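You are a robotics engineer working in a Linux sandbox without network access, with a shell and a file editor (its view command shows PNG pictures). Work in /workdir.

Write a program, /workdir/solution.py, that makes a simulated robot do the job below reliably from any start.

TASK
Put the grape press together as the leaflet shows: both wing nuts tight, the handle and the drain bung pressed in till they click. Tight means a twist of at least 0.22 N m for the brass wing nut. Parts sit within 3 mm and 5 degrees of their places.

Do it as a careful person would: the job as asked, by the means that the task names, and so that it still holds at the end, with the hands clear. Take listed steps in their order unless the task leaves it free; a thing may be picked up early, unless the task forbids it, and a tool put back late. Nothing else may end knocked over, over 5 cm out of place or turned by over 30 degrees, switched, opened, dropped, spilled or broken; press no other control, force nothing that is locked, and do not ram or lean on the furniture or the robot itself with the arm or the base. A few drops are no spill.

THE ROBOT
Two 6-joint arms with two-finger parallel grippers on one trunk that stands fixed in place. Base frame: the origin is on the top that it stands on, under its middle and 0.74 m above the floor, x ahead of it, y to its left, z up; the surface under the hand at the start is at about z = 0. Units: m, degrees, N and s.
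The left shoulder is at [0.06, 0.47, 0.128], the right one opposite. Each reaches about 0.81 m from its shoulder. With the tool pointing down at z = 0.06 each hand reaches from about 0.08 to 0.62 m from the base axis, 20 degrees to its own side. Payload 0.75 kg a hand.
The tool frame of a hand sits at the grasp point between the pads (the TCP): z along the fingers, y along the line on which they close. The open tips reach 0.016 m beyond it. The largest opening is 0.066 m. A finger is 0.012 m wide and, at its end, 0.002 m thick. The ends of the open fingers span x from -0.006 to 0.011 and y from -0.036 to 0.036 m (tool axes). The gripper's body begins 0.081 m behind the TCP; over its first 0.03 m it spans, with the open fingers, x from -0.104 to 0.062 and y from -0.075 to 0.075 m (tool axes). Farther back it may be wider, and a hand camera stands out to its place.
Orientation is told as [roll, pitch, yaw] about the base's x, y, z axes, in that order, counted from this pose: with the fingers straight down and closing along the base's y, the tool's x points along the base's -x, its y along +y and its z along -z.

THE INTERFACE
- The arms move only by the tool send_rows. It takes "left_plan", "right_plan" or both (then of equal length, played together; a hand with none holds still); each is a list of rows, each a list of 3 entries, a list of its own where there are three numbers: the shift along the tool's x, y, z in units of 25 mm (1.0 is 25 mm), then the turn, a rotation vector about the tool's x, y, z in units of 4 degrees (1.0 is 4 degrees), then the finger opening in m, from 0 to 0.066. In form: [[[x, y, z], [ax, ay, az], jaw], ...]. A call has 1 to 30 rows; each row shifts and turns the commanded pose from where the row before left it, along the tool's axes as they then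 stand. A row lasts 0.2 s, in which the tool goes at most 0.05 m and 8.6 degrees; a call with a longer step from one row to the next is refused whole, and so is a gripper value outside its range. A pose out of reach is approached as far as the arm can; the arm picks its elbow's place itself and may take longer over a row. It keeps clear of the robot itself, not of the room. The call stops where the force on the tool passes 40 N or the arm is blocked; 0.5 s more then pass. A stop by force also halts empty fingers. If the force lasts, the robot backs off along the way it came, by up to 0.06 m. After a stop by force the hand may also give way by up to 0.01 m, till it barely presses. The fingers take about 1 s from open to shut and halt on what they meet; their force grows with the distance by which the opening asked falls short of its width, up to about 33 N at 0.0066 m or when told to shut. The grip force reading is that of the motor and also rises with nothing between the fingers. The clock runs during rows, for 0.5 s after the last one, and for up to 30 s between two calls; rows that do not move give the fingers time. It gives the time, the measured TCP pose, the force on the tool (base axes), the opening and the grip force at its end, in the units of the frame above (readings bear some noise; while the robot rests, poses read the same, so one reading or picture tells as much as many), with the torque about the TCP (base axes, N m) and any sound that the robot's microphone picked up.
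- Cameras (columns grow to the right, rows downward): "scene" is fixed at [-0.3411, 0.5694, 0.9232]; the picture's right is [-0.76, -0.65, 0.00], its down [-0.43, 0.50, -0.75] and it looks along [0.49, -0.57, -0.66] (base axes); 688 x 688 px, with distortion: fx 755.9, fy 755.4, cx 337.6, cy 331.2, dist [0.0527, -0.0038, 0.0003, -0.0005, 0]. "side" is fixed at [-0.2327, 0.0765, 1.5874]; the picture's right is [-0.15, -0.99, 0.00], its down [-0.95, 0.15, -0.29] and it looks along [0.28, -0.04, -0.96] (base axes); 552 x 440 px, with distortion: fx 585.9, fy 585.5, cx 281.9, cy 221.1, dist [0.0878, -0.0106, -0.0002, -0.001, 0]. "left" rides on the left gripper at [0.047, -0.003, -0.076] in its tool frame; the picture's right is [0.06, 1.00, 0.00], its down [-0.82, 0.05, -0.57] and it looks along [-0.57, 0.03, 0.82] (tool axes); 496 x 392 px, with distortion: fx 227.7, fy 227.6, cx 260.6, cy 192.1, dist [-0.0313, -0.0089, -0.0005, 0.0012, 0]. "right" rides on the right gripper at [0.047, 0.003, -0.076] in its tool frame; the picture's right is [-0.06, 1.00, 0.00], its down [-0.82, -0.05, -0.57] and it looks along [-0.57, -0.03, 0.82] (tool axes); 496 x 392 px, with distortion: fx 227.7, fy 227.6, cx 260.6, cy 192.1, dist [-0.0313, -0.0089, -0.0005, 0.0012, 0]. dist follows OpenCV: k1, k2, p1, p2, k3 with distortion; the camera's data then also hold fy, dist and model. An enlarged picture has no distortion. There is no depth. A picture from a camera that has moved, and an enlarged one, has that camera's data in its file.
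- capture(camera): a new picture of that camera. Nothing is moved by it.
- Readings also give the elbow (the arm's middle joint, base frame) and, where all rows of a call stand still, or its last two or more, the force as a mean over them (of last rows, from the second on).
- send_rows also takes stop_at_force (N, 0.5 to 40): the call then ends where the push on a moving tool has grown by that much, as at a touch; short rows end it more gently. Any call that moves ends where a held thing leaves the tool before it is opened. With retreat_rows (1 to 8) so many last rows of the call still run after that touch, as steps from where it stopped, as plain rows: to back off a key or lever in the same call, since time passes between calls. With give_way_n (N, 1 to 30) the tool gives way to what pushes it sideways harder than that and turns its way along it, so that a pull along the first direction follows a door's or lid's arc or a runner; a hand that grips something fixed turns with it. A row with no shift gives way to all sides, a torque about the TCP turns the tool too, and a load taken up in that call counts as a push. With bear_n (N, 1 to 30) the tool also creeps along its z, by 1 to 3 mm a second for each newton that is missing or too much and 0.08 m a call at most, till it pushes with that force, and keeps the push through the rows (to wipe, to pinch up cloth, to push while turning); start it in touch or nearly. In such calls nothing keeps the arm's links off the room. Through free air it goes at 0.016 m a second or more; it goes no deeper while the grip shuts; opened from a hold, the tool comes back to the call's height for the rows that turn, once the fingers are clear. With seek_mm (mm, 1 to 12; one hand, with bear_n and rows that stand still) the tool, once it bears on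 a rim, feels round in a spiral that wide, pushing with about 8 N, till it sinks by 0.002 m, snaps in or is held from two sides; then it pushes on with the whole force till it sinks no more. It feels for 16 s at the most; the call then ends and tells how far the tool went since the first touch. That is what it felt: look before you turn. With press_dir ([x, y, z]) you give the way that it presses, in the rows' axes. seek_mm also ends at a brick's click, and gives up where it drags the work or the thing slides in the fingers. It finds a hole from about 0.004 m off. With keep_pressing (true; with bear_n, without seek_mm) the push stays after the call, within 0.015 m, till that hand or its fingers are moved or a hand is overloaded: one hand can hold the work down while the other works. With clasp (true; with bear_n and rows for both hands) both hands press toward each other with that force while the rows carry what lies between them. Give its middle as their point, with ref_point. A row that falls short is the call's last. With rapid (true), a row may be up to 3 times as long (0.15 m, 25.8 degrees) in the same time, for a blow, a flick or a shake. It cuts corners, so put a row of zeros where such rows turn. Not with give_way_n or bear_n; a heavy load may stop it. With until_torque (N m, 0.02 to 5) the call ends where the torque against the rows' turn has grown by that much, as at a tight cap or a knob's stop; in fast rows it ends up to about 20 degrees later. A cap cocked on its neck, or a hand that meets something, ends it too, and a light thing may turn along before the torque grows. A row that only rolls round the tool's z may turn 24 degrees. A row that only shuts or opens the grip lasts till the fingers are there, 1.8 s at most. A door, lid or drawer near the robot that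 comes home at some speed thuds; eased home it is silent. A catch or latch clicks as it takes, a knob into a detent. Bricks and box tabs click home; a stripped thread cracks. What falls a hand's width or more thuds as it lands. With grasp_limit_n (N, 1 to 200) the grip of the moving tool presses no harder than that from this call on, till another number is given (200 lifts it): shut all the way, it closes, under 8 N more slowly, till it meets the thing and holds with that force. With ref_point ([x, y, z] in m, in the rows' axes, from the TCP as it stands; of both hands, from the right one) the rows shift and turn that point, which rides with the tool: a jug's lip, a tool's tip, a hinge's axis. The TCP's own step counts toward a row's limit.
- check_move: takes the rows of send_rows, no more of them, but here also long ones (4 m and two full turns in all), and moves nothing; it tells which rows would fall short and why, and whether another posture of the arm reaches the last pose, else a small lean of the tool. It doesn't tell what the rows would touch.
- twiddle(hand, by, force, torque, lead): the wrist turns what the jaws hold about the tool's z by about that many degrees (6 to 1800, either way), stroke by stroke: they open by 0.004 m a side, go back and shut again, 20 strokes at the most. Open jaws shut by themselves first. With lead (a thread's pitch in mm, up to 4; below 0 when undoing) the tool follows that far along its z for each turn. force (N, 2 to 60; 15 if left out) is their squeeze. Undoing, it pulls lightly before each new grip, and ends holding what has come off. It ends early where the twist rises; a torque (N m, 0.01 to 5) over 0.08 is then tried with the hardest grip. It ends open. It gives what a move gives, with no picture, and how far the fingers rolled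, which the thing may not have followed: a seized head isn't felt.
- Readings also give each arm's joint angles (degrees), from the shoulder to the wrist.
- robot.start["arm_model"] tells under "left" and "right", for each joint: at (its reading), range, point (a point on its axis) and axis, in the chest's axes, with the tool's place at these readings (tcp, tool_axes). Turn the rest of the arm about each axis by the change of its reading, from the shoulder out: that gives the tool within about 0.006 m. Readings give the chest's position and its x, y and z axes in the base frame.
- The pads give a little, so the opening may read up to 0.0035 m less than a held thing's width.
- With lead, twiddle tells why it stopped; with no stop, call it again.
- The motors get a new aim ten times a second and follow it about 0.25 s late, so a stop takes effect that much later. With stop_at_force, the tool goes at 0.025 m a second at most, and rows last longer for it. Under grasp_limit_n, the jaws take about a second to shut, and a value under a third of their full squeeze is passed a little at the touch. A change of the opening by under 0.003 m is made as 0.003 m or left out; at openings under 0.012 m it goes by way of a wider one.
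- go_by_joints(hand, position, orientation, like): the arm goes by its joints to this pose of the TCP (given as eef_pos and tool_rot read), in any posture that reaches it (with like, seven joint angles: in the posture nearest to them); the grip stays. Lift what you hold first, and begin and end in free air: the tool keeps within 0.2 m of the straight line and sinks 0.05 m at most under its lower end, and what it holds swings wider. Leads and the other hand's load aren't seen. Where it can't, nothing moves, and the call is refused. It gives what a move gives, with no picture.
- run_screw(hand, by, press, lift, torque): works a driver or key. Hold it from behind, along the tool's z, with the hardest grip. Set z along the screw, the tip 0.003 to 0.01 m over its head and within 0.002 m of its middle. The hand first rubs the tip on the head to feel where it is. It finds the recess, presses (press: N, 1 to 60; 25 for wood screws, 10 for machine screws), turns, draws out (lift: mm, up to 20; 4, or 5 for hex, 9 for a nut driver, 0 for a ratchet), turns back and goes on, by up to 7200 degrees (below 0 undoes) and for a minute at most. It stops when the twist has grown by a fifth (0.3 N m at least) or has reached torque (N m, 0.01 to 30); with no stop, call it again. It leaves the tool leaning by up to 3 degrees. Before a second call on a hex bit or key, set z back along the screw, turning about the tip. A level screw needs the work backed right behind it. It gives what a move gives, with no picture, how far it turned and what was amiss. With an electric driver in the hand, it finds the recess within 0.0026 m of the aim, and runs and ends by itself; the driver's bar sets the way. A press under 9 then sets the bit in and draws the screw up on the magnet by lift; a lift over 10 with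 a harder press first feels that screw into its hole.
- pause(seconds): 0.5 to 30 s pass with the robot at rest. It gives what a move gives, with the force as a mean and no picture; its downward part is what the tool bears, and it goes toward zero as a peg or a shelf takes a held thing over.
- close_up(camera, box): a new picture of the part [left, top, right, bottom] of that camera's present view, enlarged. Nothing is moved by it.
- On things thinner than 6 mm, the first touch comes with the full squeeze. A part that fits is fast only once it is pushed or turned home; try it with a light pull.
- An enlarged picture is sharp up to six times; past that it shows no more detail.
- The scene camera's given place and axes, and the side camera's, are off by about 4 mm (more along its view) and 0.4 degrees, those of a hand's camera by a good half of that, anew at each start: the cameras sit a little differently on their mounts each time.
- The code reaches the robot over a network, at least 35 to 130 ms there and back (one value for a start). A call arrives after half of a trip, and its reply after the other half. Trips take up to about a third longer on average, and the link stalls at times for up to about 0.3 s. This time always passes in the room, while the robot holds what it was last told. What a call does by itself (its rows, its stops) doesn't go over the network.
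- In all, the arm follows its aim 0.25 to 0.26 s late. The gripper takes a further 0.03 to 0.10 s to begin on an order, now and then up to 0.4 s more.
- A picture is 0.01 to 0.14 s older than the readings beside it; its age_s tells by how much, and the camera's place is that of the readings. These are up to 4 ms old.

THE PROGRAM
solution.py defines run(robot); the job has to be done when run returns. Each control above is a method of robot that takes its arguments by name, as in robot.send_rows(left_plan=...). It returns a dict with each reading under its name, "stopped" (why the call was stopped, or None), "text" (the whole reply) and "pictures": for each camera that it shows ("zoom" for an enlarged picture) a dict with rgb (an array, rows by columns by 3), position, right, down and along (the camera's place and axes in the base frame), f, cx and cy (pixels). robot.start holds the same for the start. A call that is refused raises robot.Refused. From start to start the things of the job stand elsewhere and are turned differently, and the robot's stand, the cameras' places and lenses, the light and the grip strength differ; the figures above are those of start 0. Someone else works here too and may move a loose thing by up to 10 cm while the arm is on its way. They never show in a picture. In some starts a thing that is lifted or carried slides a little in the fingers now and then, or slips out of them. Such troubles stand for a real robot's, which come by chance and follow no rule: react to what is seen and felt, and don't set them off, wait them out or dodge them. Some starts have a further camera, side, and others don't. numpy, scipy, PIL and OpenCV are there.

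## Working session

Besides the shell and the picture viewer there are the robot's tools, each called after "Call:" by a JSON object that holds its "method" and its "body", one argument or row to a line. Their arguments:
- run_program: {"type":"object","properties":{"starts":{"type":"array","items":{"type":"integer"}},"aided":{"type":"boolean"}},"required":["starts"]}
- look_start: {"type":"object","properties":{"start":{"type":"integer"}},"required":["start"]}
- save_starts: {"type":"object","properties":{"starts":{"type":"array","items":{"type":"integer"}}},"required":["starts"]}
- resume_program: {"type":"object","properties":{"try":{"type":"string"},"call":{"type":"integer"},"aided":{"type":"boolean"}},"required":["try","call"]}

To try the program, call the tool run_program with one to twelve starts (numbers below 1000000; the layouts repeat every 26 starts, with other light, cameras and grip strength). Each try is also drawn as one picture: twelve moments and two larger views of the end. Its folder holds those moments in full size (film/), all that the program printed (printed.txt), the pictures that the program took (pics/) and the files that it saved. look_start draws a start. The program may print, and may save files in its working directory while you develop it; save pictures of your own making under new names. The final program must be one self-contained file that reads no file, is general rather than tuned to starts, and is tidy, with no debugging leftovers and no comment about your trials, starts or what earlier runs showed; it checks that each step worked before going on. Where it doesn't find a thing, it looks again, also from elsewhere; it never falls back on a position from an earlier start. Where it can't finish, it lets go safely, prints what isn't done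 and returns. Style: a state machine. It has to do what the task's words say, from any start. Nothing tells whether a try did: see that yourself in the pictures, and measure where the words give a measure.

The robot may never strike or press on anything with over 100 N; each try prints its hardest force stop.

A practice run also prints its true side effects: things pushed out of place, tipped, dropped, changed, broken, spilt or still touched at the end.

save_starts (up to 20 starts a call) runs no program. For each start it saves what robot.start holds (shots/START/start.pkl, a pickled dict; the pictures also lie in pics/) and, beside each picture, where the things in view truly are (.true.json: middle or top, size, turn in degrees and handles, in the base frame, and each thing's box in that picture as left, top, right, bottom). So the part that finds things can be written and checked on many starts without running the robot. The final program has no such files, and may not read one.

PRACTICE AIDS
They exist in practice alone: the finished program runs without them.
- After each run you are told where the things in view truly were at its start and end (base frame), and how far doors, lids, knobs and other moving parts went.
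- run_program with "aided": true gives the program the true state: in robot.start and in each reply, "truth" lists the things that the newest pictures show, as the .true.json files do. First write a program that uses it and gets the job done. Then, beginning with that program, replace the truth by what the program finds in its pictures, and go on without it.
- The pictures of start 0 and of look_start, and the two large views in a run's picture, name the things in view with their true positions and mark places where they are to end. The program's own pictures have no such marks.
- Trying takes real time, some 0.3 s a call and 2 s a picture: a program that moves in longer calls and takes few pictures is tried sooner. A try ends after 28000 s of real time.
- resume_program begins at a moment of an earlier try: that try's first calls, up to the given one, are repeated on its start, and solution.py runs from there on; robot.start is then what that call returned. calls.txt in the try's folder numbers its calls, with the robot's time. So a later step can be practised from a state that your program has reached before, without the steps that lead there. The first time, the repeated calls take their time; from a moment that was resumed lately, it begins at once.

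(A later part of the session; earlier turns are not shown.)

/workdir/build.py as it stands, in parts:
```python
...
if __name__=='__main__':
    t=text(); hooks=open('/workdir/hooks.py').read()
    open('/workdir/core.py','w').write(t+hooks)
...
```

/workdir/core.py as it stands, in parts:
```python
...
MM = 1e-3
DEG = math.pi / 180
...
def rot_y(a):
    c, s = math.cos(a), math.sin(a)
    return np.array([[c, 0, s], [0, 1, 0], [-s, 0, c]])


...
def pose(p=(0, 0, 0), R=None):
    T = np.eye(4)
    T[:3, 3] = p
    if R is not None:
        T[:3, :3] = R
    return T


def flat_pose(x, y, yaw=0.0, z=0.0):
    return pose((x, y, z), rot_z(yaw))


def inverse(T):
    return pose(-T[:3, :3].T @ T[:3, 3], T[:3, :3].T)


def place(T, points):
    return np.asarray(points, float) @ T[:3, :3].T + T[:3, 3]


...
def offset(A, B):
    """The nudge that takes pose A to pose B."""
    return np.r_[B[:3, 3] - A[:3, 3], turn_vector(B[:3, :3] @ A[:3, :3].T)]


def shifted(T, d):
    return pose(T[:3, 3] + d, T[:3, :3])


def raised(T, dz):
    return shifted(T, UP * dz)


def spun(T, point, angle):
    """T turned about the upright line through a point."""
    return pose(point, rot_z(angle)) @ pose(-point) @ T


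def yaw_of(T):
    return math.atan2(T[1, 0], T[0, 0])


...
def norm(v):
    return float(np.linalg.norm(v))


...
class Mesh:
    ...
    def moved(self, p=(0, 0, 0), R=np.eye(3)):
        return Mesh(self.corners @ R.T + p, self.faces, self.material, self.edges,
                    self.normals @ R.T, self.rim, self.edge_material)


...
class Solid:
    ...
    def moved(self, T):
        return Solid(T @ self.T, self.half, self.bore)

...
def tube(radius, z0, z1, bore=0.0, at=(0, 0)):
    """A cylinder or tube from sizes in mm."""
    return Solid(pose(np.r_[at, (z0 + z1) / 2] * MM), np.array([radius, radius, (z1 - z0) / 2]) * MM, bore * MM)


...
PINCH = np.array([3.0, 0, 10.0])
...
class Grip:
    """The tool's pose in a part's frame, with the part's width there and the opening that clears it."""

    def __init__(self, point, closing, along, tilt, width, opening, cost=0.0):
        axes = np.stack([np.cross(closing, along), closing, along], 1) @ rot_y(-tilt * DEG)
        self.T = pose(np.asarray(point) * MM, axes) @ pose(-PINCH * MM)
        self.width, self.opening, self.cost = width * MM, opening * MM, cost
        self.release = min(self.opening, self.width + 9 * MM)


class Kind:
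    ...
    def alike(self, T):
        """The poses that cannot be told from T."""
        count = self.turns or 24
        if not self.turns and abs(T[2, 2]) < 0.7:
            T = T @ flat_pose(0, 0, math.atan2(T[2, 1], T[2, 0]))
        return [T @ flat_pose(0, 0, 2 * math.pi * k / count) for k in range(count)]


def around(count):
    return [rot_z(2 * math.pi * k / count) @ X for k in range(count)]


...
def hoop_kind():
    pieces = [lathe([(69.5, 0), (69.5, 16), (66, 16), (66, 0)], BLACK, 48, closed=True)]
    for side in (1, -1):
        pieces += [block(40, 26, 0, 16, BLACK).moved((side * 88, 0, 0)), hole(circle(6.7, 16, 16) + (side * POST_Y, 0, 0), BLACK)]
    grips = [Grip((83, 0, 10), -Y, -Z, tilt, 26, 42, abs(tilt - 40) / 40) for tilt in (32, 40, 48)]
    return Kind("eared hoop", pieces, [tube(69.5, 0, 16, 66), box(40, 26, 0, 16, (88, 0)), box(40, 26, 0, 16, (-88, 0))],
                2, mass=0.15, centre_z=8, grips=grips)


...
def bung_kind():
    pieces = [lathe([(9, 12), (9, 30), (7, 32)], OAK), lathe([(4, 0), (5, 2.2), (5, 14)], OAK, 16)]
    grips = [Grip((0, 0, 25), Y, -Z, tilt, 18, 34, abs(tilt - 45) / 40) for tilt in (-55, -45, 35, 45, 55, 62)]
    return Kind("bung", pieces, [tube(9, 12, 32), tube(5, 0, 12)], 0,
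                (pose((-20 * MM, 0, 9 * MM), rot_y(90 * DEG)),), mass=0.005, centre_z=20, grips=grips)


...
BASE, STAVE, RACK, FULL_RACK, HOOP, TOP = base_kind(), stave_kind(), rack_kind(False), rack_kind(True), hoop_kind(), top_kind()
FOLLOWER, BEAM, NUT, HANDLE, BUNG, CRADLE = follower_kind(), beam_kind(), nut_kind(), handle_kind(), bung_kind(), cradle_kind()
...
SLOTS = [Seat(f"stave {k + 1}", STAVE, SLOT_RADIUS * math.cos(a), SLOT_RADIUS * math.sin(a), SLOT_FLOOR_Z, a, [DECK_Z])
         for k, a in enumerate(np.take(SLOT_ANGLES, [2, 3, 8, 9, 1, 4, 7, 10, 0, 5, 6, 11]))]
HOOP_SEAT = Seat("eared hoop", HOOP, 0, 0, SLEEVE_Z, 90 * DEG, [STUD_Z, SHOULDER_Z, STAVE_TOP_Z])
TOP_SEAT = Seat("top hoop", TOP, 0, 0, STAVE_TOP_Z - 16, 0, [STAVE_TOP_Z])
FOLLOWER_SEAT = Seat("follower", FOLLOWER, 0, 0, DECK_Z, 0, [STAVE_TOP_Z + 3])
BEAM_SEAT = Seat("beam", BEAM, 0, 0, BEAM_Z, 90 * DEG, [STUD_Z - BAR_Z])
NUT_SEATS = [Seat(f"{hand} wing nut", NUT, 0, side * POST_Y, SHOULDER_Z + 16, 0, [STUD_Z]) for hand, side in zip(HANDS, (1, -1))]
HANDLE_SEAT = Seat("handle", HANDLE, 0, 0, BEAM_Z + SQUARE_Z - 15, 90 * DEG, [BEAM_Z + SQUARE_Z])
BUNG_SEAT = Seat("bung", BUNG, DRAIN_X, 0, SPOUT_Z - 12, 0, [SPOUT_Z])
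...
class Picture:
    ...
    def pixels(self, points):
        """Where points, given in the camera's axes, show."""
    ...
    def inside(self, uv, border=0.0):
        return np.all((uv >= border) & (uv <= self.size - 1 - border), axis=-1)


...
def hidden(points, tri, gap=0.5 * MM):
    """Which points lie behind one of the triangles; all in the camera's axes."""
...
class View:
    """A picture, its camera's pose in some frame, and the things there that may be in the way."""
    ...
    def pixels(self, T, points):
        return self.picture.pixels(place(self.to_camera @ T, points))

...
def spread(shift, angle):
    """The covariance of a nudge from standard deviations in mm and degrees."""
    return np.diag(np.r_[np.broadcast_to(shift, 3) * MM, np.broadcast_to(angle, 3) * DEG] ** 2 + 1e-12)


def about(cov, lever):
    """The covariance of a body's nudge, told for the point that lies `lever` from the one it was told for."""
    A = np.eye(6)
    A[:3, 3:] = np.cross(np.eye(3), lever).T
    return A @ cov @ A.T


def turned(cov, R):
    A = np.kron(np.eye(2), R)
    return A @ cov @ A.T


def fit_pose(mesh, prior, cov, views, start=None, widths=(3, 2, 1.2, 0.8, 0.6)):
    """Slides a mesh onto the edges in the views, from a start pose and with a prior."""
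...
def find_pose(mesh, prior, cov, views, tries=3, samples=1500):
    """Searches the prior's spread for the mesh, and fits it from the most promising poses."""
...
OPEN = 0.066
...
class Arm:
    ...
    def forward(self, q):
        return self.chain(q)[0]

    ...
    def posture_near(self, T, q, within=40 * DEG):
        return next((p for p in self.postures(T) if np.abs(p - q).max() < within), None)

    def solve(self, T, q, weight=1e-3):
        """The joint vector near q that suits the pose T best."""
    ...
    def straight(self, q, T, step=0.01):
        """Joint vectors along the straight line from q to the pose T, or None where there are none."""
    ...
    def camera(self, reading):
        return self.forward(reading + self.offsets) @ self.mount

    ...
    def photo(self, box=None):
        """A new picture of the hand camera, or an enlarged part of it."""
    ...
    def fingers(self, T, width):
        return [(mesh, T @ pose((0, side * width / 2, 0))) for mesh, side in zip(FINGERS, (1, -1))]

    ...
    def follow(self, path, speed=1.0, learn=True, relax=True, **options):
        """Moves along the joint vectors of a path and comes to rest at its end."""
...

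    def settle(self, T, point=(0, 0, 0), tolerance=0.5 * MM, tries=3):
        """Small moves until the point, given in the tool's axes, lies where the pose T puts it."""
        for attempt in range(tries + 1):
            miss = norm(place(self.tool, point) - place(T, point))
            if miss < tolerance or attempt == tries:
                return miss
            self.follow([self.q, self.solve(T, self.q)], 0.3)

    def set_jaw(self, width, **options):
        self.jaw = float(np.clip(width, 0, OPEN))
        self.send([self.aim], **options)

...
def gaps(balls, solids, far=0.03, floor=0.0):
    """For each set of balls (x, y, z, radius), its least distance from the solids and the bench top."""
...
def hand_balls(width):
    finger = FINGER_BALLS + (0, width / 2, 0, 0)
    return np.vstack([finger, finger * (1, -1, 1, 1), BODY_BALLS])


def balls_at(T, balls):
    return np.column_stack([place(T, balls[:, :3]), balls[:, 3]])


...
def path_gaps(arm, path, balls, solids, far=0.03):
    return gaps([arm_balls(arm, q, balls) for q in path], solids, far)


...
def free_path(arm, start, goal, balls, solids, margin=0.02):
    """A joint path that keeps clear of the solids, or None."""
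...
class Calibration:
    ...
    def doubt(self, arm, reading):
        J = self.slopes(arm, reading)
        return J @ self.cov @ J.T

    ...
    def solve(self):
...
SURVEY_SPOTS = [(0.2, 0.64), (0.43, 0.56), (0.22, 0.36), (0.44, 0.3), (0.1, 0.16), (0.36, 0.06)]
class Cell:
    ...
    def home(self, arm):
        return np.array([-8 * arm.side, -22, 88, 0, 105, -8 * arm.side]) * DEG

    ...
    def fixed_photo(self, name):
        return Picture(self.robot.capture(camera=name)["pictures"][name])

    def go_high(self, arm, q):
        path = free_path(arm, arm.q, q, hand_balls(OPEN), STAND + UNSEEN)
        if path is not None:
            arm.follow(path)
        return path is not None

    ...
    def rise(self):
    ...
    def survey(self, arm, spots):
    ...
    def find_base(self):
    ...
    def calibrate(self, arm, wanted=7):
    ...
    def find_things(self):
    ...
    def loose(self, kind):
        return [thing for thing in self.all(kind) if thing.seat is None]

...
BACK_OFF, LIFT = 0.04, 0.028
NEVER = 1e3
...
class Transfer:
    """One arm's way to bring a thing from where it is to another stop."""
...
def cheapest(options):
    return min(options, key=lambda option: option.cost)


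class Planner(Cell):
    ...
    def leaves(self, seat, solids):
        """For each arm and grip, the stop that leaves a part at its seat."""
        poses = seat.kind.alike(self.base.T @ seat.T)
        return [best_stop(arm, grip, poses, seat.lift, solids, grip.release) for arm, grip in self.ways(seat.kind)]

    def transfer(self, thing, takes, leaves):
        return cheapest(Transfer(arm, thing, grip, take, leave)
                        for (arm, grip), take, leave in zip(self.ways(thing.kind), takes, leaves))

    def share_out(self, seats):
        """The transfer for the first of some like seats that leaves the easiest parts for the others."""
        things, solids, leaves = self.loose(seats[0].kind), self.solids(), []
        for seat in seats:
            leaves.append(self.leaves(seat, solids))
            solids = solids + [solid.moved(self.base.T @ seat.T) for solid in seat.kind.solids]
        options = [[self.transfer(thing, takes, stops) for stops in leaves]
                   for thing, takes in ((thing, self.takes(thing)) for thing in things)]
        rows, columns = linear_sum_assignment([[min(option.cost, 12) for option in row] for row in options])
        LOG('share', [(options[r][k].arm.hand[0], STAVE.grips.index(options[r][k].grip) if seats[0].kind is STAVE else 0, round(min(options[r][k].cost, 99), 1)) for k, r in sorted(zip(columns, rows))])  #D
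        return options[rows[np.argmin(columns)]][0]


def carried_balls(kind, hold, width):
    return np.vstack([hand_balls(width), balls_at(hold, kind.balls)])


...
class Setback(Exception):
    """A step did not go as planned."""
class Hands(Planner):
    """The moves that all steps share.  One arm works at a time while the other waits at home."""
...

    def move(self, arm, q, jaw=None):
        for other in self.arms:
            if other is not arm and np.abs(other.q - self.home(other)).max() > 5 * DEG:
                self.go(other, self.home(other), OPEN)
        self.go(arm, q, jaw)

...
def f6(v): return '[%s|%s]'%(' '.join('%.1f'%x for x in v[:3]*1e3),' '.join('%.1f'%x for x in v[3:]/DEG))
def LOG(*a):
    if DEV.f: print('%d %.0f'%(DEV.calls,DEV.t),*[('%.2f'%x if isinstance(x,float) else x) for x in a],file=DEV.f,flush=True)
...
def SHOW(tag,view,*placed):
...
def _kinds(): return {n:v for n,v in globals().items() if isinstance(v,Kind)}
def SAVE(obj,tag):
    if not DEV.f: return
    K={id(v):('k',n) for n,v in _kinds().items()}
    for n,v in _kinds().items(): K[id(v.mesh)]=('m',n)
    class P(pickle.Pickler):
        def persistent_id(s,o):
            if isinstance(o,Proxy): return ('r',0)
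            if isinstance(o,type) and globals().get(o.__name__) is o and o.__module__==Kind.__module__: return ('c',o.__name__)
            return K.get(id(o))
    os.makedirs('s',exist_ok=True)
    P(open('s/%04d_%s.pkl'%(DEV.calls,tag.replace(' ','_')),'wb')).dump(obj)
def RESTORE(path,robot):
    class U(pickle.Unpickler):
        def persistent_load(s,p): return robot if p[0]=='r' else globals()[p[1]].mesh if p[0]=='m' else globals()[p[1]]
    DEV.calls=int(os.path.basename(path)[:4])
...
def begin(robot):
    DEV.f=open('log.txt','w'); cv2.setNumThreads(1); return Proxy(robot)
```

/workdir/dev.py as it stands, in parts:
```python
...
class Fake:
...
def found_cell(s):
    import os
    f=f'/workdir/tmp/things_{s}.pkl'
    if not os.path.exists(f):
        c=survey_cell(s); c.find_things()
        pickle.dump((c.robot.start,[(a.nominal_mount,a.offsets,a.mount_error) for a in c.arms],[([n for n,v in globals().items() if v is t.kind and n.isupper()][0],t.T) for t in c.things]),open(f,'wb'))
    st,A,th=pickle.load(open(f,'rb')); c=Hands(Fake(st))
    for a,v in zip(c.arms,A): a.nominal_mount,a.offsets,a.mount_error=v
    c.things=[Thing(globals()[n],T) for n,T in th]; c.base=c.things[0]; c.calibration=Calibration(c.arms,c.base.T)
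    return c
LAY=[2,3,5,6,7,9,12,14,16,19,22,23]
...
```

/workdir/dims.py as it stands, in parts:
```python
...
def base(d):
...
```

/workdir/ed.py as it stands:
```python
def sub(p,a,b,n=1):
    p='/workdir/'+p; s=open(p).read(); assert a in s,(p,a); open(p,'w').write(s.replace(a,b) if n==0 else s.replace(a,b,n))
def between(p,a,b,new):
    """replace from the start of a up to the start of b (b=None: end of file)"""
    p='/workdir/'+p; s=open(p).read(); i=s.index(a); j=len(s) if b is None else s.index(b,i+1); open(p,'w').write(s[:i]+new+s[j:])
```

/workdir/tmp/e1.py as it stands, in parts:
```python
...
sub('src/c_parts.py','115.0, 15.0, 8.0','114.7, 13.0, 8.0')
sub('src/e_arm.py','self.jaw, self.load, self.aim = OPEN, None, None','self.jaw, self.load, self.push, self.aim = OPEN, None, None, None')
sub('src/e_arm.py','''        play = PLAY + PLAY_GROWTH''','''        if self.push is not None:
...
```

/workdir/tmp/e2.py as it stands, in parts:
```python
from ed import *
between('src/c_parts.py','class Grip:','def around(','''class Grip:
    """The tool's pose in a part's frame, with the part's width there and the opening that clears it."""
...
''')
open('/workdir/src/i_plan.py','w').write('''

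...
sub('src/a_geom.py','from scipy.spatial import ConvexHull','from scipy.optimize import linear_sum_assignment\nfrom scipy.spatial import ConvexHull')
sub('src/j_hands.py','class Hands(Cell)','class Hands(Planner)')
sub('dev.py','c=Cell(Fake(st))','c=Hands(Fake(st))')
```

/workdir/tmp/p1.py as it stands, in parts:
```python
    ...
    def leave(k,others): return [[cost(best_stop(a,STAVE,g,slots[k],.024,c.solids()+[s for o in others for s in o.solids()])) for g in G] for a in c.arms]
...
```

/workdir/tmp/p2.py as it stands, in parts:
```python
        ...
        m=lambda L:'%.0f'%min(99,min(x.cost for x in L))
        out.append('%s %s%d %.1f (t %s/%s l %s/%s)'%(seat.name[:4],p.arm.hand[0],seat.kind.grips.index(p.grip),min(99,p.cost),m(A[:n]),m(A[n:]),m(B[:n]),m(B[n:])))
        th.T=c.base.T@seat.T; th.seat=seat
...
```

```bash
cd /workdir && cat > tmp/e3.py <<'E'
from ed import *
sub('src/c_parts.py','''opening, cost=0.0):
        axes = np.stack([np.cross(closing, along), closing, along], 1) @ rot_y(-tilt * DEG)
        self.T = pose(np.asarray(point) * MM, axes) @ pose(-PINCH * MM)''','''opening, cost=0.0, shallower=0.0):
        axes = np.stack([np.cross(closing, along), closing, along], 1) @ rot_y(-tilt * DEG)
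        self.T = pose(np.asarray(point) * MM, axes) @ pose(-(PINCH + Z * shallower) * MM)''')
sub('src/c_parts.py','18, 34, abs(tilt - 45) / 40)','18, 34, abs(tilt - 45) / 40, 3.5)')
sub('src/c_parts.py',"for tilt in (32, 40, 48)]\n","""for tilt in (32, 40, 48)]
    grips += [Grip(67.7 * out + Z * 12, side * out, -Z, tilt, 3.7, 22, 0.5 + abs(tilt) / 40)
              for out in around(8)[1:4] for side in (1, -1) for tilt in (0, 20)]
""")
sub('src/i_plan.py','''    def share_out(self, seats):''','''    def spots(self, thing, least):
        """Resting poses for a part on free places of the bench, with the room around each."""
        kind, found = thing.kind, []
        solids = self.solids(thing) + [tube(125, 0, 200).moved(self.base.T)]
        yaws = np.arange(0, 360 // kind.turns, 45) if kind.turns else np.arange(0, 360, 45) if kind is BUNG else [0]
        for x, y, yaw in itertools.product(np.arange(0.04, 0.54, 0.03), np.arange(-0.54, 0.55, 0.03), yaws):
            found.append(flat_pose(x, y, yaw * DEG) @ kind.rests[0])
        balls = kind.balls[::max(1, len(kind.balls) // 60)]
        room = np.min([gaps([balls_at(raised(T, z), balls) for T in found], solids, 0.05, -1) for z in (-0.035, 0, 0.035)], 0)
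        return [(T, gap) for T, gap in zip(found, room) if gap > least]

    def relay(self, thing, leaves, least=0.02):
        """A transfer to a place on the bench from which one of the stops `leaves` is within reach."""
        takes, ways, best, least_cost = self.takes(thing), self.ways(thing.kind), None, NEVER
        arms = [cheapest(Transfer(arm, thing, grip, stop, stop) for (arm, grip), stop in zip(ways, stops)).arm
                for stops in (takes, leaves)]

        def guess(spot):
            reach = [norm(spot[0][:2, 3] - arm.shoulder[:2]) for arm in arms]
            return max(0.48, *reach) + max(0.0, 0.27 - min(reach)) - 2 * spot[1] + 0.05 * norm(spot[0][:2, 3] - thing.T[:2, 3])
        for index, (T, room) in enumerate(sorted(self.spots(thing, least), key=guess)[:150]):
            stops = self.takes(thing, T)
            first, second = self.transfer(thing, takes, stops), self.transfer(thing, stops, leaves)
            cost = first.cost + second.cost + (0.05 - room) / 0.02
            if cost < least_cost:
                best, least_cost = first, cost
            if least_cost < 1.5 + index / 8:
                break
        return best, least_cost

    def crowds(self, beam):
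        """Whether the loose beam reaches over or close to the press or another part."""
        others = [s for thing in self.things if thing is not beam and thing.kind.grips for s in thing.solids()]
        shadow = [balls_at(raised(beam.T, z), BEAM.balls) for z in (-0.04, 0)]
        return gaps(shadow, others + self.base.solids(), floor=-1).min() < 0.02

    def share_out(self, seats):''')
sub('src/i_plan.py','''        return options[rows[np.argmin(columns)]][0]''','''        return options[rows[np.argmin(columns)]][0], leaves[0]''')
sub('src/i_plan.py','''        things, solids, leaves = self.loose(seats[0].kind), self.solids(), []
''','''        things, leaves = self.loose(seats[0].kind), []
        solids = self.solids(*things[:len(things) == 1])
''')
sub('src/i_plan.py','''"""The transfer for the first of some like seats that leaves the easiest parts for the others."""''','''"""The transfer for the first of some like seats that leaves easy parts for the others, and that seat's stops."""''')
between('src/e_arm.py','    def settle(','    def set_jaw','''    def settle(self, T, points=((0, 0, 0),), tolerance=0.5 * MM, tries=3):
        """Small moves until points, given in the tool's axes, lie where the pose T puts them; height counts less."""
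        for attempt in range(tries + 1):
            miss = np.linalg.norm((place(self.tool, points) - place(T, points)) * (1, 1, 0.4), axis=1).max()
            if miss < tolerance or attempt == tries:
                return miss
            self.follow([self.q, self.solve(T, self.q)], 0.3)

''')
between('src/j_hands.py','    def move(',None,'''    def balls(self, arm, jaw=None):
        if self.holder is arm:
            return carried_balls(self.held.kind, self.hold, arm.width)
        return np.vstack([hand_balls(arm.jaw), hand_balls(arm.jaw if jaw is None else jaw)])

    def route(self, arm, q, jaw=None):
        path = free_path(arm, arm.q, q, self.balls(arm, jaw), self.solids(self.held))
        if path is None:
            raise Setback("no free path")
        return path

    def travel(self, arm, path, jaw=None):
        room = path_gaps(arm, path, self.balls(arm, jaw), self.solids(self.held))
        if jaw is not None:
            arm.jaw = jaw
        arm.follow(path, np.clip(room / 0.025, 0.25, 1.0))

    def go(self, arm, q, jaw=None):
        self.travel(arm, self.route(arm, q, jaw), jaw)

    def move(self, arm, q, jaw=None):
        for other in self.arms:
            if other is not arm and np.abs(other.q - self.home(other)).max() > 5 * DEG:
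                self.go(other, self.home(other), OPEN)
        self.go(arm, q, jaw)

    def line(self, arm, T, speed=0.3, **options):
        path = arm.straight(arm.q, T, 0.005)
        if path is None:
            raise Setback("out of reach")
        arm.follow(path, speed, **options)

    # looking closely

    def close_photo(self, arm, points, margin):
        """An enlarged picture around some points."""
        local = place(inverse(arm.camera(arm.reading)), points)
        uv, size = arm.lens.pixels(local), arm.lens.size
        pad = margin * arm.lens.f[0] / max(0.05, local[:, 2].mean())
        low, high = np.clip(uv.min(0) - pad, 0, size), np.clip(uv.max(0) + pad, 0, size)
        half = size / 2 * max(0.2, ((high - low) / size).max())
        if half[0] > 0.42 * size[0]:
            return arm.photo()
        centre = np.clip((low + high) / 2, half, size - half)
        return arm.photo(np.r_[centre - half, centre + half])

    def refit(self, arm, thing, shift=4.0, lean=0.8):
        """Fits a resting thing anew in a close picture."""
        kind = thing.kind
        picture = self.close_photo(arm, place(thing.T, kind.balls[:, :3]), 3 * shift * MM)
        view, fits = self.view(picture, self.blockers(thing)), []
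        for T in [thing.T] if thing.T[2, 2] > 0.7 else [thing.T, spun(thing.T, thing.centre, math.pi)]:
            cov = spread((shift, shift, 1.2), (lean, lean, max(1.5, 0.04 * shift / kind.radius)))
            fits.append(find_pose(kind.mesh, T, about(cov, T[:3, 3] - thing.centre), [view]))
        fit = max(fits, key=lambda fit: fit.share)
        LOG('refit', kind.name, f6(offset(thing.T, fit.T)), fit.share, fit.count)  #D
        SHOW('refit ' + kind.name, view, (kind.mesh, fit.T))  #D
        if fit.share < 0.4 or fit.count < 40:
            raise Setback(f"the {kind.name} is not where it was")
        thing.T = fit.T

    def see_hold(self, arm):
        """Measures how the held thing sits in the fingers."""
        kind = self.held.kind
        picture = self.close_photo(arm, place(arm.tool @ self.hold, kind.balls[:, :3]), 0.012)
        view, tool = self.view(picture, self.blockers(self.held)), arm.forward(picture.reading + arm.offsets)
        cov = about(spread((2, 0.7, 2), (1.5, 4, 1.5)), self.hold[:3, 3] - PINCH * MM)
        fit = find_pose(kind.mesh, tool @ self.hold, turned(cov, tool[:3, :3]), [view])
        LOG('hold', kind.name, f6(offset(self.hold, inverse(tool) @ fit.T)), fit.share, fit.count, 'sd', f6(np.sqrt(np.diag(turned(fit.cov, tool[:3, :3].T)))), 'w', arm.width * 1e3)  #D
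        SHOW('hold ' + kind.name, view, (kind.mesh, fit.T))  #D
        if fit.share < 0.35 or fit.count < 40:
            raise Setback(f"the {kind.name} has slipped")
        self.hold = inverse(tool) @ fit.T

    def open_view(self, arm, path):
        """The index of the last posture on a path at which nothing hides the held thing from the camera."""
        points = place(inverse(arm.mount) @ self.hold, self.held.kind.balls[:, :3])
        points = points[arm.lens.inside(arm.lens.pixels(points)) & (points[:, 2] > 0.02)]
        hiding = []
        for q in path:
            view = View(arm.lens, arm.forward(q) @ arm.mount, self.blockers(self.held))
            hiding.append(hidden(points * (1 + 0.03 / np.linalg.norm(points, axis=1, keepdims=True)), view.blockers).sum())
        return len(path) - 1 - int(np.argmin(hiding[::-1]))

    def see_base(self, arm):
        """The base's pose as this arm finds it from where it stands."""
        picture = arm.photo()
        blockers = self.blockers(self.base, self.held)
        if self.holder is arm:
            blockers.append((self.held.kind.mesh, arm.tool @ self.hold))
        view, calibration = self.view(picture, blockers), self.calibration
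        prior = calibration.base
        fit = fit_pose(BASE.mesh, prior, calibration.doubt(arm, picture.reading) + spread(0.8, 0.15), [view])
        LOG('base', f6(offset(prior, fit.T)), fit.share, fit.count, 'sd', f6(np.sqrt(np.diag(fit.cov))))  #D
        SHOW('base', view, (BASE.mesh, fit.T))  #D
        return fit.T if fit.share > 0.4 and fit.count > 80 else prior

    # taking and leaving

    def grasp(self, arm, thing, grip, stop):
        self.move(arm, stop.back, grip.opening)
        self.refit(arm, thing)
        thing.T = min(thing.kind.alike(thing.T), key=lambda T: norm(offset(T, stop.T)[3:]))
        if not thing.kind.turns:
            thing.T = thing.T @ flat_pose(0, 0, yaw_of(inverse(thing.T) @ stop.T))
        if norm(offset(thing.T, stop.T)[3:]) > 20 * DEG:
            raise Setback(f"the {thing.kind.name} lies another way")
        tool = thing.T @ grip.T
        arm.settle(tool @ pose(-Z * BACK_OFF), tolerance=1.5 * MM, tries=1)
        self.line(arm, tool)
        LOG('at', f6(offset(tool, arm.tool)), 'q', arm.q / DEG)  #D
        arm.settle(tool, tolerance=0.7 * MM, tries=2)
        before = arm.tool
        arm.set_jaw(0)
        LOG('shut', f6(offset(tool, arm.tool)), arm.width * 1e3, arm.reply[arm.hand + '_finger_force'])  #D
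        if not max(1 * MM, grip.width - 4.5 * MM) < arm.width < grip.width + 2 * MM:
            raise Setback(f"the fingers missed the {thing.kind.name}")
        hold = inverse(before) @ thing.T
        pinched = place(grip.T, PINCH * MM)
        hold[1, 3] -= place(hold, pinched)[1]
        self.held, self.hold, self.holder = thing, hold, arm
        arm.load = thing.kind.mass, place(hold, thing.kind.centre)
        self.line(arm, raised(arm.tool, LIFT))

    def posture_for(self, arm, T, q):
        """The posture near q that puts the held thing at the pose T."""
        found = arm.posture_near(T @ inverse(self.hold), q)
        if found is None:
            raise Setback("out of reach")
        return found

    def bring(self, arm, T, speed, **options):
        """Moves the held thing straight to the pose T, and tells how far above that it has stayed."""
        self.line(arm, T @ inverse(self.hold), speed, **options)
        return place(arm.tool @ self.hold, self.held.kind.centre)[2] - place(T, self.held.kind.centre)[2]

    def let_go(self, arm, opening):
        self.held.T = arm.tool @ self.hold
        self.held = self.holder = arm.load = None
        arm.follow([arm.q, arm.q], learn=False, relax=False)
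        arm.set_jaw(opening)
        self.line(arm, arm.tool @ pose(-Z * BACK_OFF), 0.4)
''')
open('/workdir/src/k_job.py','w').write('''

# ---------------------------------------------------------------- the state machine

SEATS = SLOTS + [HOOP_SEAT, TOP_SEAT, FOLLOWER_SEAT, BEAM_SEAT] + NUT_SEATS + [HANDLE_SEAT, BUNG_SEAT]
SEARCH_STEPS = [(0, 0), (0, 0)] + [(r * math.cos(2.4 * k), r * math.sin(2.4 * k)) for k, r in enumerate(np.linspace(1.2, 3, 10))]


class Job(Hands):
    """Each state is a method that returns the next state."""

    def __init__(self, robot):
        super().__init__(robot)
        self.state, self.seat, self.plan = "look", None, None

    def open_seats(self):
        taken = [thing.seat.name for thing in self.things if thing.seat]
        return [seat for seat in SEATS if seat.name not in taken]

    def look(self):
        self.rise()
        self.go_high(self.arms[1], self.home(self.arms[1]))
        for arm in self.arms:
            self.survey(arm, SURVEY_SPOTS)
            self.go_high(arm, self.home(arm))
        self.pictures += [self.fixed_photo(name) for name in self.fixed_cameras]
        self.find_base()
        for arm in self.arms:
            self.calibrate(arm)
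            self.go_high(arm, self.home(arm))
        self.find_things()
        LOG('found', [(t.kind.name, t.centre.round(3).tolist()) for t in self.things if t.kind is not STAVE])  #D
        return "choose"

    def choose(self):
        seats = self.open_seats()
        if not seats:
            return "done"
        self.seat = seats[0]
        for beam in self.loose(BEAM):
            if self.seat is not BEAM_SEAT and self.crowds(beam):
                self.plan, _ = self.relay(beam, self.leaves(BEAM_SEAT, self.solids(beam)), 0.025)
                if self.plan:
                    self.seat = None
                    return "take"
        self.plan, leaves = self.share_out([seat for seat in seats if seat.kind is self.seat.kind])
        if self.plan.cost > 6:
            first, cost = self.relay(self.plan.thing, leaves)
            if cost + 2 < self.plan.cost:
                self.plan, self.seat = first, None
        if self.plan.cost >= NEVER:
            raise Setback(f"no way to fit the {self.seat.name}")
        return "take"

    def take(self):
        plan = self.plan
        LOG('==', self.seat.name if self.seat else 'relay ' + plan.thing.kind.name, plan.arm.hand, 'grip', plan.thing.kind.grips.index(plan.grip), plan.cost, plan.leave.T[:3, 3])  #D
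        self.grasp(plan.arm, plan.thing, plan.grip, plan.take)
        return "insert" if self.seat else "put_down"

    def put_down(self):
        arm, stop = self.plan.arm, self.plan.leave
        self.see_hold(arm)
        self.go(arm, self.posture_for(arm, raised(stop.T, LIFT), stop.lifted))
        self.see_hold(arm)
        self.bring(arm, raised(stop.T, 5 * MM), 0.3)
        left = self.bring(arm, raised(stop.T, -4 * MM), 0.12, learn=False)
        LOG('down', left * 1e3)  #D
        self.let_go(arm, self.plan.grip.opening)
        self.plan.thing.T = stop.T
        return "choose"

    def insert(self):
        arm, stop, seat = self.plan.arm, self.plan.leave, self.seat
        in_base = inverse(self.base.T) @ stop.T
        path = self.route(arm, stop.lifted)
        path = path[:self.open_view(arm, path) + 1]
        for aside in SEARCH_STEPS:
            self.travel(arm, path)
            self.see_hold(arm)
            self.go(arm, self.posture_for(arm, raised(stop.T, seat.lift), stop.lifted))
            goal = self.see_base(arm) @ in_base
            goal = pose(goal[:3, 3], stop.T[:3, :3])
            if self.lower(arm, seat, goal, np.r_[aside, 0] * MM):
                return "release"
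            self.bring(arm, raised(goal, seat.lift), 0.3, learn=False)
            path = self.route(arm, path[-1])
        raise Setback(f"the {seat.name} does not go in")

    def lower(self, arm, seat, goal, aside):
        """Lowers the held part past each height at which it may catch; tells whether it got all the way down."""
        points = place(self.hold, seat.kind.balls[:, :3])
        err = lambda: f6(offset(goal, arm.tool @ self.hold))  #D
        arm.settle(raised(shifted(goal, aside), seat.gates[0] + 3 * MM) @ inverse(self.hold), points, 0.6 * MM)
        LOG('over', err())  #D
        for gate in seat.gates:
            if gate is not seat.gates[0]:
                self.bring(arm, raised(goal, gate + 3 * MM), 0.25, learn=False)
            left = self.bring(arm, raised(shifted(goal, aside), gate - 6 * MM), 0.12, learn=False)
            LOG('gate %.0f' % (gate * 1e3), err())  #D
            if 3 * MM < left < 4.5 * MM:
                left = self.bring(arm, raised(goal, gate - 10 * MM), 0.12, learn=False) - 4 * MM
                LOG('more', err())  #D
            if left > 3 * MM:
                return False
        left = self.bring(arm, raised(goal, -3 * MM), 0.2, learn=False) - 3 * MM
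        LOG('down', err())  #D
        return left < 4 * MM

    def release(self):
        arm, thing = self.plan.arm, self.plan.thing
        self.let_go(arm, self.plan.grip.release)
        thing.seat, thing.T = self.seat, self.plan.leave.T
        self.refit(arm, thing, 1.5, 1.5)
        LOG('seated', f6(offset(self.plan.leave.T, thing.T)))  #D
        thing.T = self.plan.leave.T
        return "choose"
''')
sub('hooks.py',"    for n,v in _kinds().items(): K[id(v.mesh)]=('m',n)\n","""    for n,v in _kinds().items():
        K[id(v.mesh)]=('m',n)
        for i,g in enumerate(v.grips): K[id(g)]=('g',n,i)
    for i,v in enumerate(SEATS): K[id(v)]=('s',i)
""")
sub('hooks.py',"return robot if p[0]=='r' else","return robot if p[0]=='r' else SEATS[p[1]] if p[0]=='s' else globals()[p[1]].grips[p[2]] if p[0]=='g' else")
sub('dev.py','c=Hands(Fake(st))','c=Job(Fake(st))')
E
./py tmp/e3.py; cat > x_4.py <<'E'

def run(robot):
    robot=begin(robot); c=Job(robot)
    try:
        while c.state!='done':
            if c.state=='choose':
                SAVE(c,'%d'%(len(SEATS)-len(c.open_seats())))
                if c.open_seats()[0] is HOOP_SEAT: break
            c.state=getattr(c,c.state)()
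    except Exception: LOG(traceback.format_exc())
E
python3 build.py x_4.py; cat > tmp/p3.py <<'E'
from dev import *
import core,time
for s in LAY:
    c=found_cell(s); t=time.time(); out=[]
    while c.open_seats() and len(out)<30:
        t0=time.time()
        try: c.choose()
        except Setback as e:
            out.append('FAIL '+str(e)); th=c.plan.thing; th.seat=c.seat; th.T=c.base.T@c.seat.T; continue
        p=c.plan; p.thing.T=p.leave.T; p.thing.seat=c.seat
        if c.seat is None: out.append('[relay %s %s%d %.1f (%.2f,%.2f) %.0fs]'%(p.thing.kind.name,p.arm.hand[0],p.thing.kind.grips.index(p.grip),p.cost,*p.leave.T[:2,3],time.time()-t0))
        elif c.seat.kind is not STAVE or p.cost>3.5: out.append('%s %s%d %.1f'%(c.seat.name[:4],p.arm.hand[0],p.thing.kind.grips.index(p.grip),p.cost))
    print(s,'%.0fs'%(time.time()-t),' | '.join(out))
E
./py tmp/p3.py
```

```text
2 17s eare l0 0.9 | top  r1 3.3 | foll r2 0.2 | beam l5 0.9 | FAIL no way to fit the left wing nut | righ r0 0.4 | hand l4 1.0 | bung r3 0.7
3 14s [relay beam r2 0.2 (0.04,-0.12) 1s] | eare l0 1.2 | top  r4 3.4 | foll r2 0.2 | beam r2 0.1 | left r1 0.7 | righ r0 0.2 | hand l4 0.8 | bung r3 0.7
5 80s eare l0 1.0 | top  r4 3.2 | foll r2 0.2 | beam l4 3.2 | left r1 0.7 | righ r0 0.2 | hand l23 4.2 | FAIL no way to fit the bung
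6 17s [relay stave l2 0.1 (0.22,0.00) 1s] | [relay stave l2 0.1 (0.22,0.00) 1s] | eare r0 1.6 | top  r1 3.2 | foll r2 0.3 | [relay beam l2 0.1 (0.22,0.00) 1s] | beam r2 0.1 | left r2 2.0 | righ r0 0.2 | hand l4 1.1 | bung r3 0.9
7 14s eare l0 2.2 | top  r1 3.3 | foll r2 0.2 | beam r3 0.3 | left r2 1.2 | righ r0 0.2 | hand l4 2.9 | bung r3 0.8
9 18s [relay beam l2 0.0 (0.49,0.51) 1s] | stav r4 4.8 | eare l0 1.1 | top  r2 3.6 | [relay follower r2 0.2 (0.10,-0.12) 1s] | foll l3 0.9 | beam l2 0.2 | FAIL no way to fit the left wing nut | righ r1 2.3 | hand l2 0.6 | bung r5 3.2
12 18s [relay beam l1 0.6 (0.10,-0.06) 1s] | stav l5 5.2 | eare l0 1.0 | top  r4 3.2 | foll r2 0.2 | beam r2 0.1 | FAIL no way to fit the left wing nut | righ r0 0.2 | hand l18 3.3 | bung r3 0.7
14 15s [relay beam l4 0.6 (0.49,0.33) 1s] | eare l0 1.3 | top  r4 3.3 | foll r2 0.8 | beam l3 0.4 | left r2 3.0 | righ r0 0.3 | hand l28 5.6 | bung r5 0.9
16 14s eare l0 1.0 | top  r2 3.5 | [relay follower r2 0.2 (0.13,-0.03) 1s] | foll l2 0.1 | beam l2 0.2 | [relay wing nut r0 0.4 (0.13,0.00) 1s] | left l0 0.1 | righ r1 0.9 | hand l20 0.6 | bung r5 1.5
19 65s [relay eared hoop l3 0.6 (0.04,0.15) 2s] | eare r0 1.0 | top  r2 3.7 | [relay follower r5 1.0 (0.04,0.15) 1s] | foll l2 0.3 | beam l2 0.1 | left l2 5.6 | righ r1 1.1 | hand l2 0.5 | FAIL no way to fit the bung
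22 65s [relay beam l2 0.1 (0.49,0.54) 1s] | stav r4 5.3 | eare l0 1.4 | top  r2 3.6 | [relay follower r2 0.2 (0.13,-0.03) 1s] | foll l2 0.1 | beam l2 0.2 | [relay wing nut r0 0.5 (0.13,0.00) 1s] | left l0 0.1 | righ r1 1.0 | hand l2 0.5 | FAIL no way to fit the bung
23 15s stav r4 5.8 | eare l0 1.0 | top  r2 3.7 | [relay follower r4 0.7 (0.07,0.15) 1s] | foll l2 0.3 | beam l2 0.1 | [relay wing nut r0 0.9 (0.13,0.00) 1s] | left l0 0.1 | righ r1 1.1 | hand l2 0.5 | bung r5 1.1
```

Call:
{"method": "run_program", "body": {
  "starts": [4,6,9,2]
}}

```text
start 4: the program ran to its end; ended at 625 s after 355 calls; force stops 0; side effects: none; picture: runs/016_start4/film.png
truly, at the start (base frame, m): oak stave middle [0.191, 0.203, 0.066], turned -94.0 degrees; oak stave middle [0.243, 0.199, 0.066], turned -94.0 degrees; oak stave middle [0.187, 0.157, 0.066], turned -94.0 degrees; oak stave middle [0.239, 0.153, 0.066], turned -94.0 degrees; oak stave middle [0.184, 0.111, 0.066], turned -94.0 degrees; oak stave middle [0.236, 0.107, 0.066], turned -94.0 degrees; oak stave middle [0.206, -0.203, 0.066], turned -92.0 degrees; oak stave middle [0.258, -0.205, 0.066], turned -92.0 degrees; oak stave middle [0.205, -0.249, 0.066], turned -92.0 degrees; oak stave middle [0.257, -0.251, 0.066], turned -92.0 degrees; oak stave middle [0.203, -0.295, 0.066], turned -92.0 degrees; oak stave middle [0.255, -0.297, 0.066], turned -92.0 degrees; black eared hoop middle [0.411, 0.115, 0.008], turned -82.0 degrees; tinned top hoop middle [0.398, -0.189, 0.01], turned -97.0 degrees; press follower middle [0.315, -0.401, 0.042], turned -87.0 degrees; red press beam middle [0.39, 0.488, 0.044], turned -154.0 degrees
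truly, at the end (base frame, m): oak stave middle [0.336, 0.041, 0.07], turned -135.0 degrees; oak stave middle [0.239, -0.015, 0.07], turned -165.0 degrees; oak stave middle [0.254, 0.041, 0.07], turned -45.0 degrees; oak stave middle [0.254, -0.041, 0.07], turned -135.0 degrees; oak stave middle [0.28, 0.056, 0.07], turned -75.0 degrees; oak stave middle [0.31, 0.056, 0.07], turned -105.0 degrees; oak stave middle [0.28, -0.056, 0.07], turned -105.0 degrees; oak stave middle [0.336, -0.041, 0.07], turned -45.0 degrees; oak stave middle [0.239, 0.015, 0.07], turned -15.0 degrees; oak stave middle [0.351, -0.015, 0.07], turned -15.0 degrees; oak stave middle [0.351, 0.015, 0.07], turned -165.0 degrees; oak stave middle [0.31, -0.056, 0.07], turned 105.0 degrees; black eared hoop middle [0.411, 0.115, 0.008], turned -82.0 degrees; tinned top hoop middle [0.398, -0.189, 0.01], turned -97.0 degrees; press follower middle [0.315, -0.401, 0.042], turned -87.0 degrees; red press beam middle [0.39, 0.488, 0.044], turned -154.0 degrees

start 6: the program ran to its end; ended at 652 s after 346 calls; force stops 0; side effects: none; picture: runs/016_start6/film.png
truly, at the start (base frame, m): oak stave middle [0.113, 0.135, 0.066], turned -99.0 degrees; oak stave middle [0.164, 0.127, 0.066], turned -99.0 degrees; oak stave middle [0.106, 0.089, 0.066], turned -99.0 degrees; oak stave middle [0.157, 0.081, 0.066], turned -99.0 degrees; oak stave middle [0.099, 0.044, 0.066], turned -99.0 degrees; oak stave middle [0.151, 0.036, 0.066], turned -99.0 degrees; oak stave middle [0.088, -0.236, 0.066], turned -83.0 degrees; oak stave middle [0.14, -0.229, 0.066], turned -83.0 degrees; oak stave middle [0.094, -0.281, 0.066], turned -83.0 degrees; oak stave middle [0.146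, -0.275, 0.066], turned -83.0 degrees; oak stave middle [0.1, -0.327, 0.066], turned -83.0 degrees; oak stave middle [0.152, -0.32, 0.066], turned -83.0 degrees; black eared hoop middle [0.395, 0.02, 0.008], turned -66.0 degrees; tinned top hoop middle [0.411, -0.361, 0.01], turned -90.0 degrees; press follower middle [0.114, -0.675, 0.042], turned 160.0 degrees; red press beam middle [0.2, 0.241, 0.056], turned -1.0 degrees
truly, at the end (base frame, m): oak stave middle [0.351, -0.165, 0.07], turned -15.0 degrees; oak stave middle [0.31, -0.094, 0.07], turned -105.0 degrees; oak stave middle [0.31, -0.206, 0.07], turned -75.0 degrees; oak stave middle [0.28, -0.206, 0.07], turned 75.0 degrees; oak stave middle [0.336, -0.191, 0.07], turned -45.0 degrees; oak stave middle [0.28, -0.094, 0.07], turned -75.0 degrees; oak stave middle [0.254, -0.191, 0.07], turned -135.0 degrees; oak stave middle [0.239, -0.135, 0.07], turned -15.0 degrees; oak stave middle [0.239, -0.165, 0.07], turned -165.0 degrees; oak stave middle [0.254, -0.109, 0.07], turned -45.0 degrees; oak stave middle [0.351, -0.135, 0.07], turned -165.0 degrees; oak stave middle [0.336, -0.109, 0.07], turned -135.0 degrees; black eared hoop middle [0.395, 0.02, 0.008], turned -66.0 degrees; tinned top hoop middle [0.411, -0.361, 0.01], turned -90.0 degrees; press follower middle [0.114, -0.675, 0.042], turned 160.0 degrees; red press beam middle [0.2, 0.241, 0.056], turned -1.0 degrees

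start 9: the program ran to its end; ended at 709 s after 387 calls; force stops 0; side effects: none; picture: runs/016_start9/film.png
truly, at the start (base frame, m): oak stave middle [0.211, 0.38, 0.066], turned -128.0 degrees; oak stave middle [0.252, 0.348, 0.066], turned -128.0 degrees; oak stave middle [0.183, 0.344, 0.066], turned -128.0 degrees; oak stave middle [0.224, 0.312, 0.066], turned -128.0 degrees; oak stave middle [0.154, 0.308, 0.066], turned -128.0 degrees; oak stave middle [0.195, 0.276, 0.066], turned -128.0 degrees; oak stave middle [0.231, -0.091, 0.066], turned -85.0 degrees; oak stave middle [0.283, -0.087, 0.066], turned -85.0 degrees; oak stave middle [0.235, -0.137, 0.066], turned -85.0 degrees; oak stave middle [0.287, -0.133, 0.066], turned -85.0 degrees; oak stave middle [0.239, -0.183, 0.066], turned -85.0 degrees; oak stave middle [0.291, -0.179, 0.066], turned -85.0 degrees; black eared hoop middle [0.398, 0.295, 0.008], turned 84.0 degrees; tinned top hoop middle [0.432, -0.198, 0.01], turned 178.0 degrees; press follower middle [0.483, -0.352, 0.042], turned -107.0 degrees; red press beam middle [0.396, 0.468, 0.044], turned -89.0 degrees
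truly, at the end (base frame, m): oak stave middle [0.336, 0.059, 0.07], turned 135.0 degrees; oak stave middle [0.31, 0.044, 0.07], turned 105.0 degrees; oak stave middle [0.336, 0.141, 0.07], turned -135.0 degrees; oak stave middle [0.254, 0.059, 0.07], turned -135.0 degrees; oak stave middle [0.351, 0.115, 0.07], turned 15.0 degrees; oak stave middle [0.28, 0.156, 0.07], turned -75.0 degrees; oak stave middle [0.28, 0.044, 0.07], turned -105.0 degrees; oak stave middle [0.254, 0.141, 0.07], turned -45.0 degrees; oak stave middle [0.31, 0.156, 0.07], turned 75.0 degrees; oak stave middle [0.239, 0.115, 0.07], turned -15.0 degrees; oak stave middle [0.351, 0.085, 0.07], turned -15.0 degrees; oak stave middle [0.239, 0.085, 0.07], turned 15.0 degrees; black eared hoop middle [0.398, 0.295, 0.008], turned 84.0 degrees; tinned top hoop middle [0.432, -0.198, 0.01], turned 178.0 degrees; press follower middle [0.483, -0.352, 0.042], turned -107.0 degrees; red press beam middle [0.463, 0.505, 0.044], turned -45.0 degrees

start 2: the program ran to its end; ended at 582 s after 318 calls; force stops 0; side effects: none; picture: runs/016_start2/film.png
truly, at the start (base frame, m): oak stave middle [0.171, 0.124, 0.066], turned -59.0 degrees; oak stave middle [0.216, 0.151, 0.066], turned -59.0 degrees; oak stave middle [0.194, 0.084, 0.066], turned -59.0 degrees; oak stave middle [0.239, 0.111, 0.066], turned -59.0 degrees; oak stave middle [0.218, 0.045, 0.066], turned -59.0 degrees; oak stave middle [0.263, 0.072, 0.066], turned -59.0 degrees; oak stave middle [0.221, -0.333, 0.066], turned -90.0 degrees; oak stave middle [0.273, -0.334, 0.066], turned -90.0 degrees; oak stave middle [0.221, -0.379, 0.066], turned -90.0 degrees; oak stave middle [0.273, -0.38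, 0.066], turned -90.0 degrees; oak stave middle [0.221, -0.425, 0.066], turned -90.0 degrees; oak stave middle [0.273, -0.426, 0.066], turned -90.0 degrees; black eared hoop middle [0.397, 0.106, 0.008], turned -90.0 degrees; tinned top hoop middle [0.402, -0.251, 0.01], turned 6.0 degrees; press follower middle [0.396, -0.452, 0.042], turned 98.0 degrees; red press beam middle [0.529, 0.338, 0.044], turned -65.0 degrees
truly, at the end (base frame, m): oak stave middle [0.31, -0.044, 0.07], turned -105.0 degrees; oak stave middle [0.254, -0.141, 0.07], turned -135.0 degrees; oak stave middle [0.28, -0.044, 0.07], turned -75.0 degrees; oak stave middle [0.28, -0.156, 0.07], turned -104.0 degrees; oak stave middle [0.254, -0.059, 0.07], turned -45.0 degrees; oak stave middle [0.239, -0.085, 0.07], turned -15.0 degrees; oak stave middle [0.31, -0.156, 0.07], turned -75.0 degrees; oak stave middle [0.351, -0.115, 0.07], turned -15.0 degrees; oak stave middle [0.336, -0.059, 0.07], turned -135.0 degrees; oak stave middle [0.239, -0.115, 0.07], turned 15.0 degrees; oak stave middle [0.336, -0.141, 0.07], turned -45.0 degrees; oak stave middle [0.351, -0.085, 0.07], turned 15.0 degrees; black eared hoop middle [0.397, 0.106, 0.008], turned -90.0 degrees; tinned top hoop middle [0.402, -0.251, 0.01], turned 6.0 degrees; press follower middle [0.396, -0.452, 0.042], turned 98.0 degrees; red press beam middle [0.529, 0.338, 0.044], turned -65.0 degrees
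```

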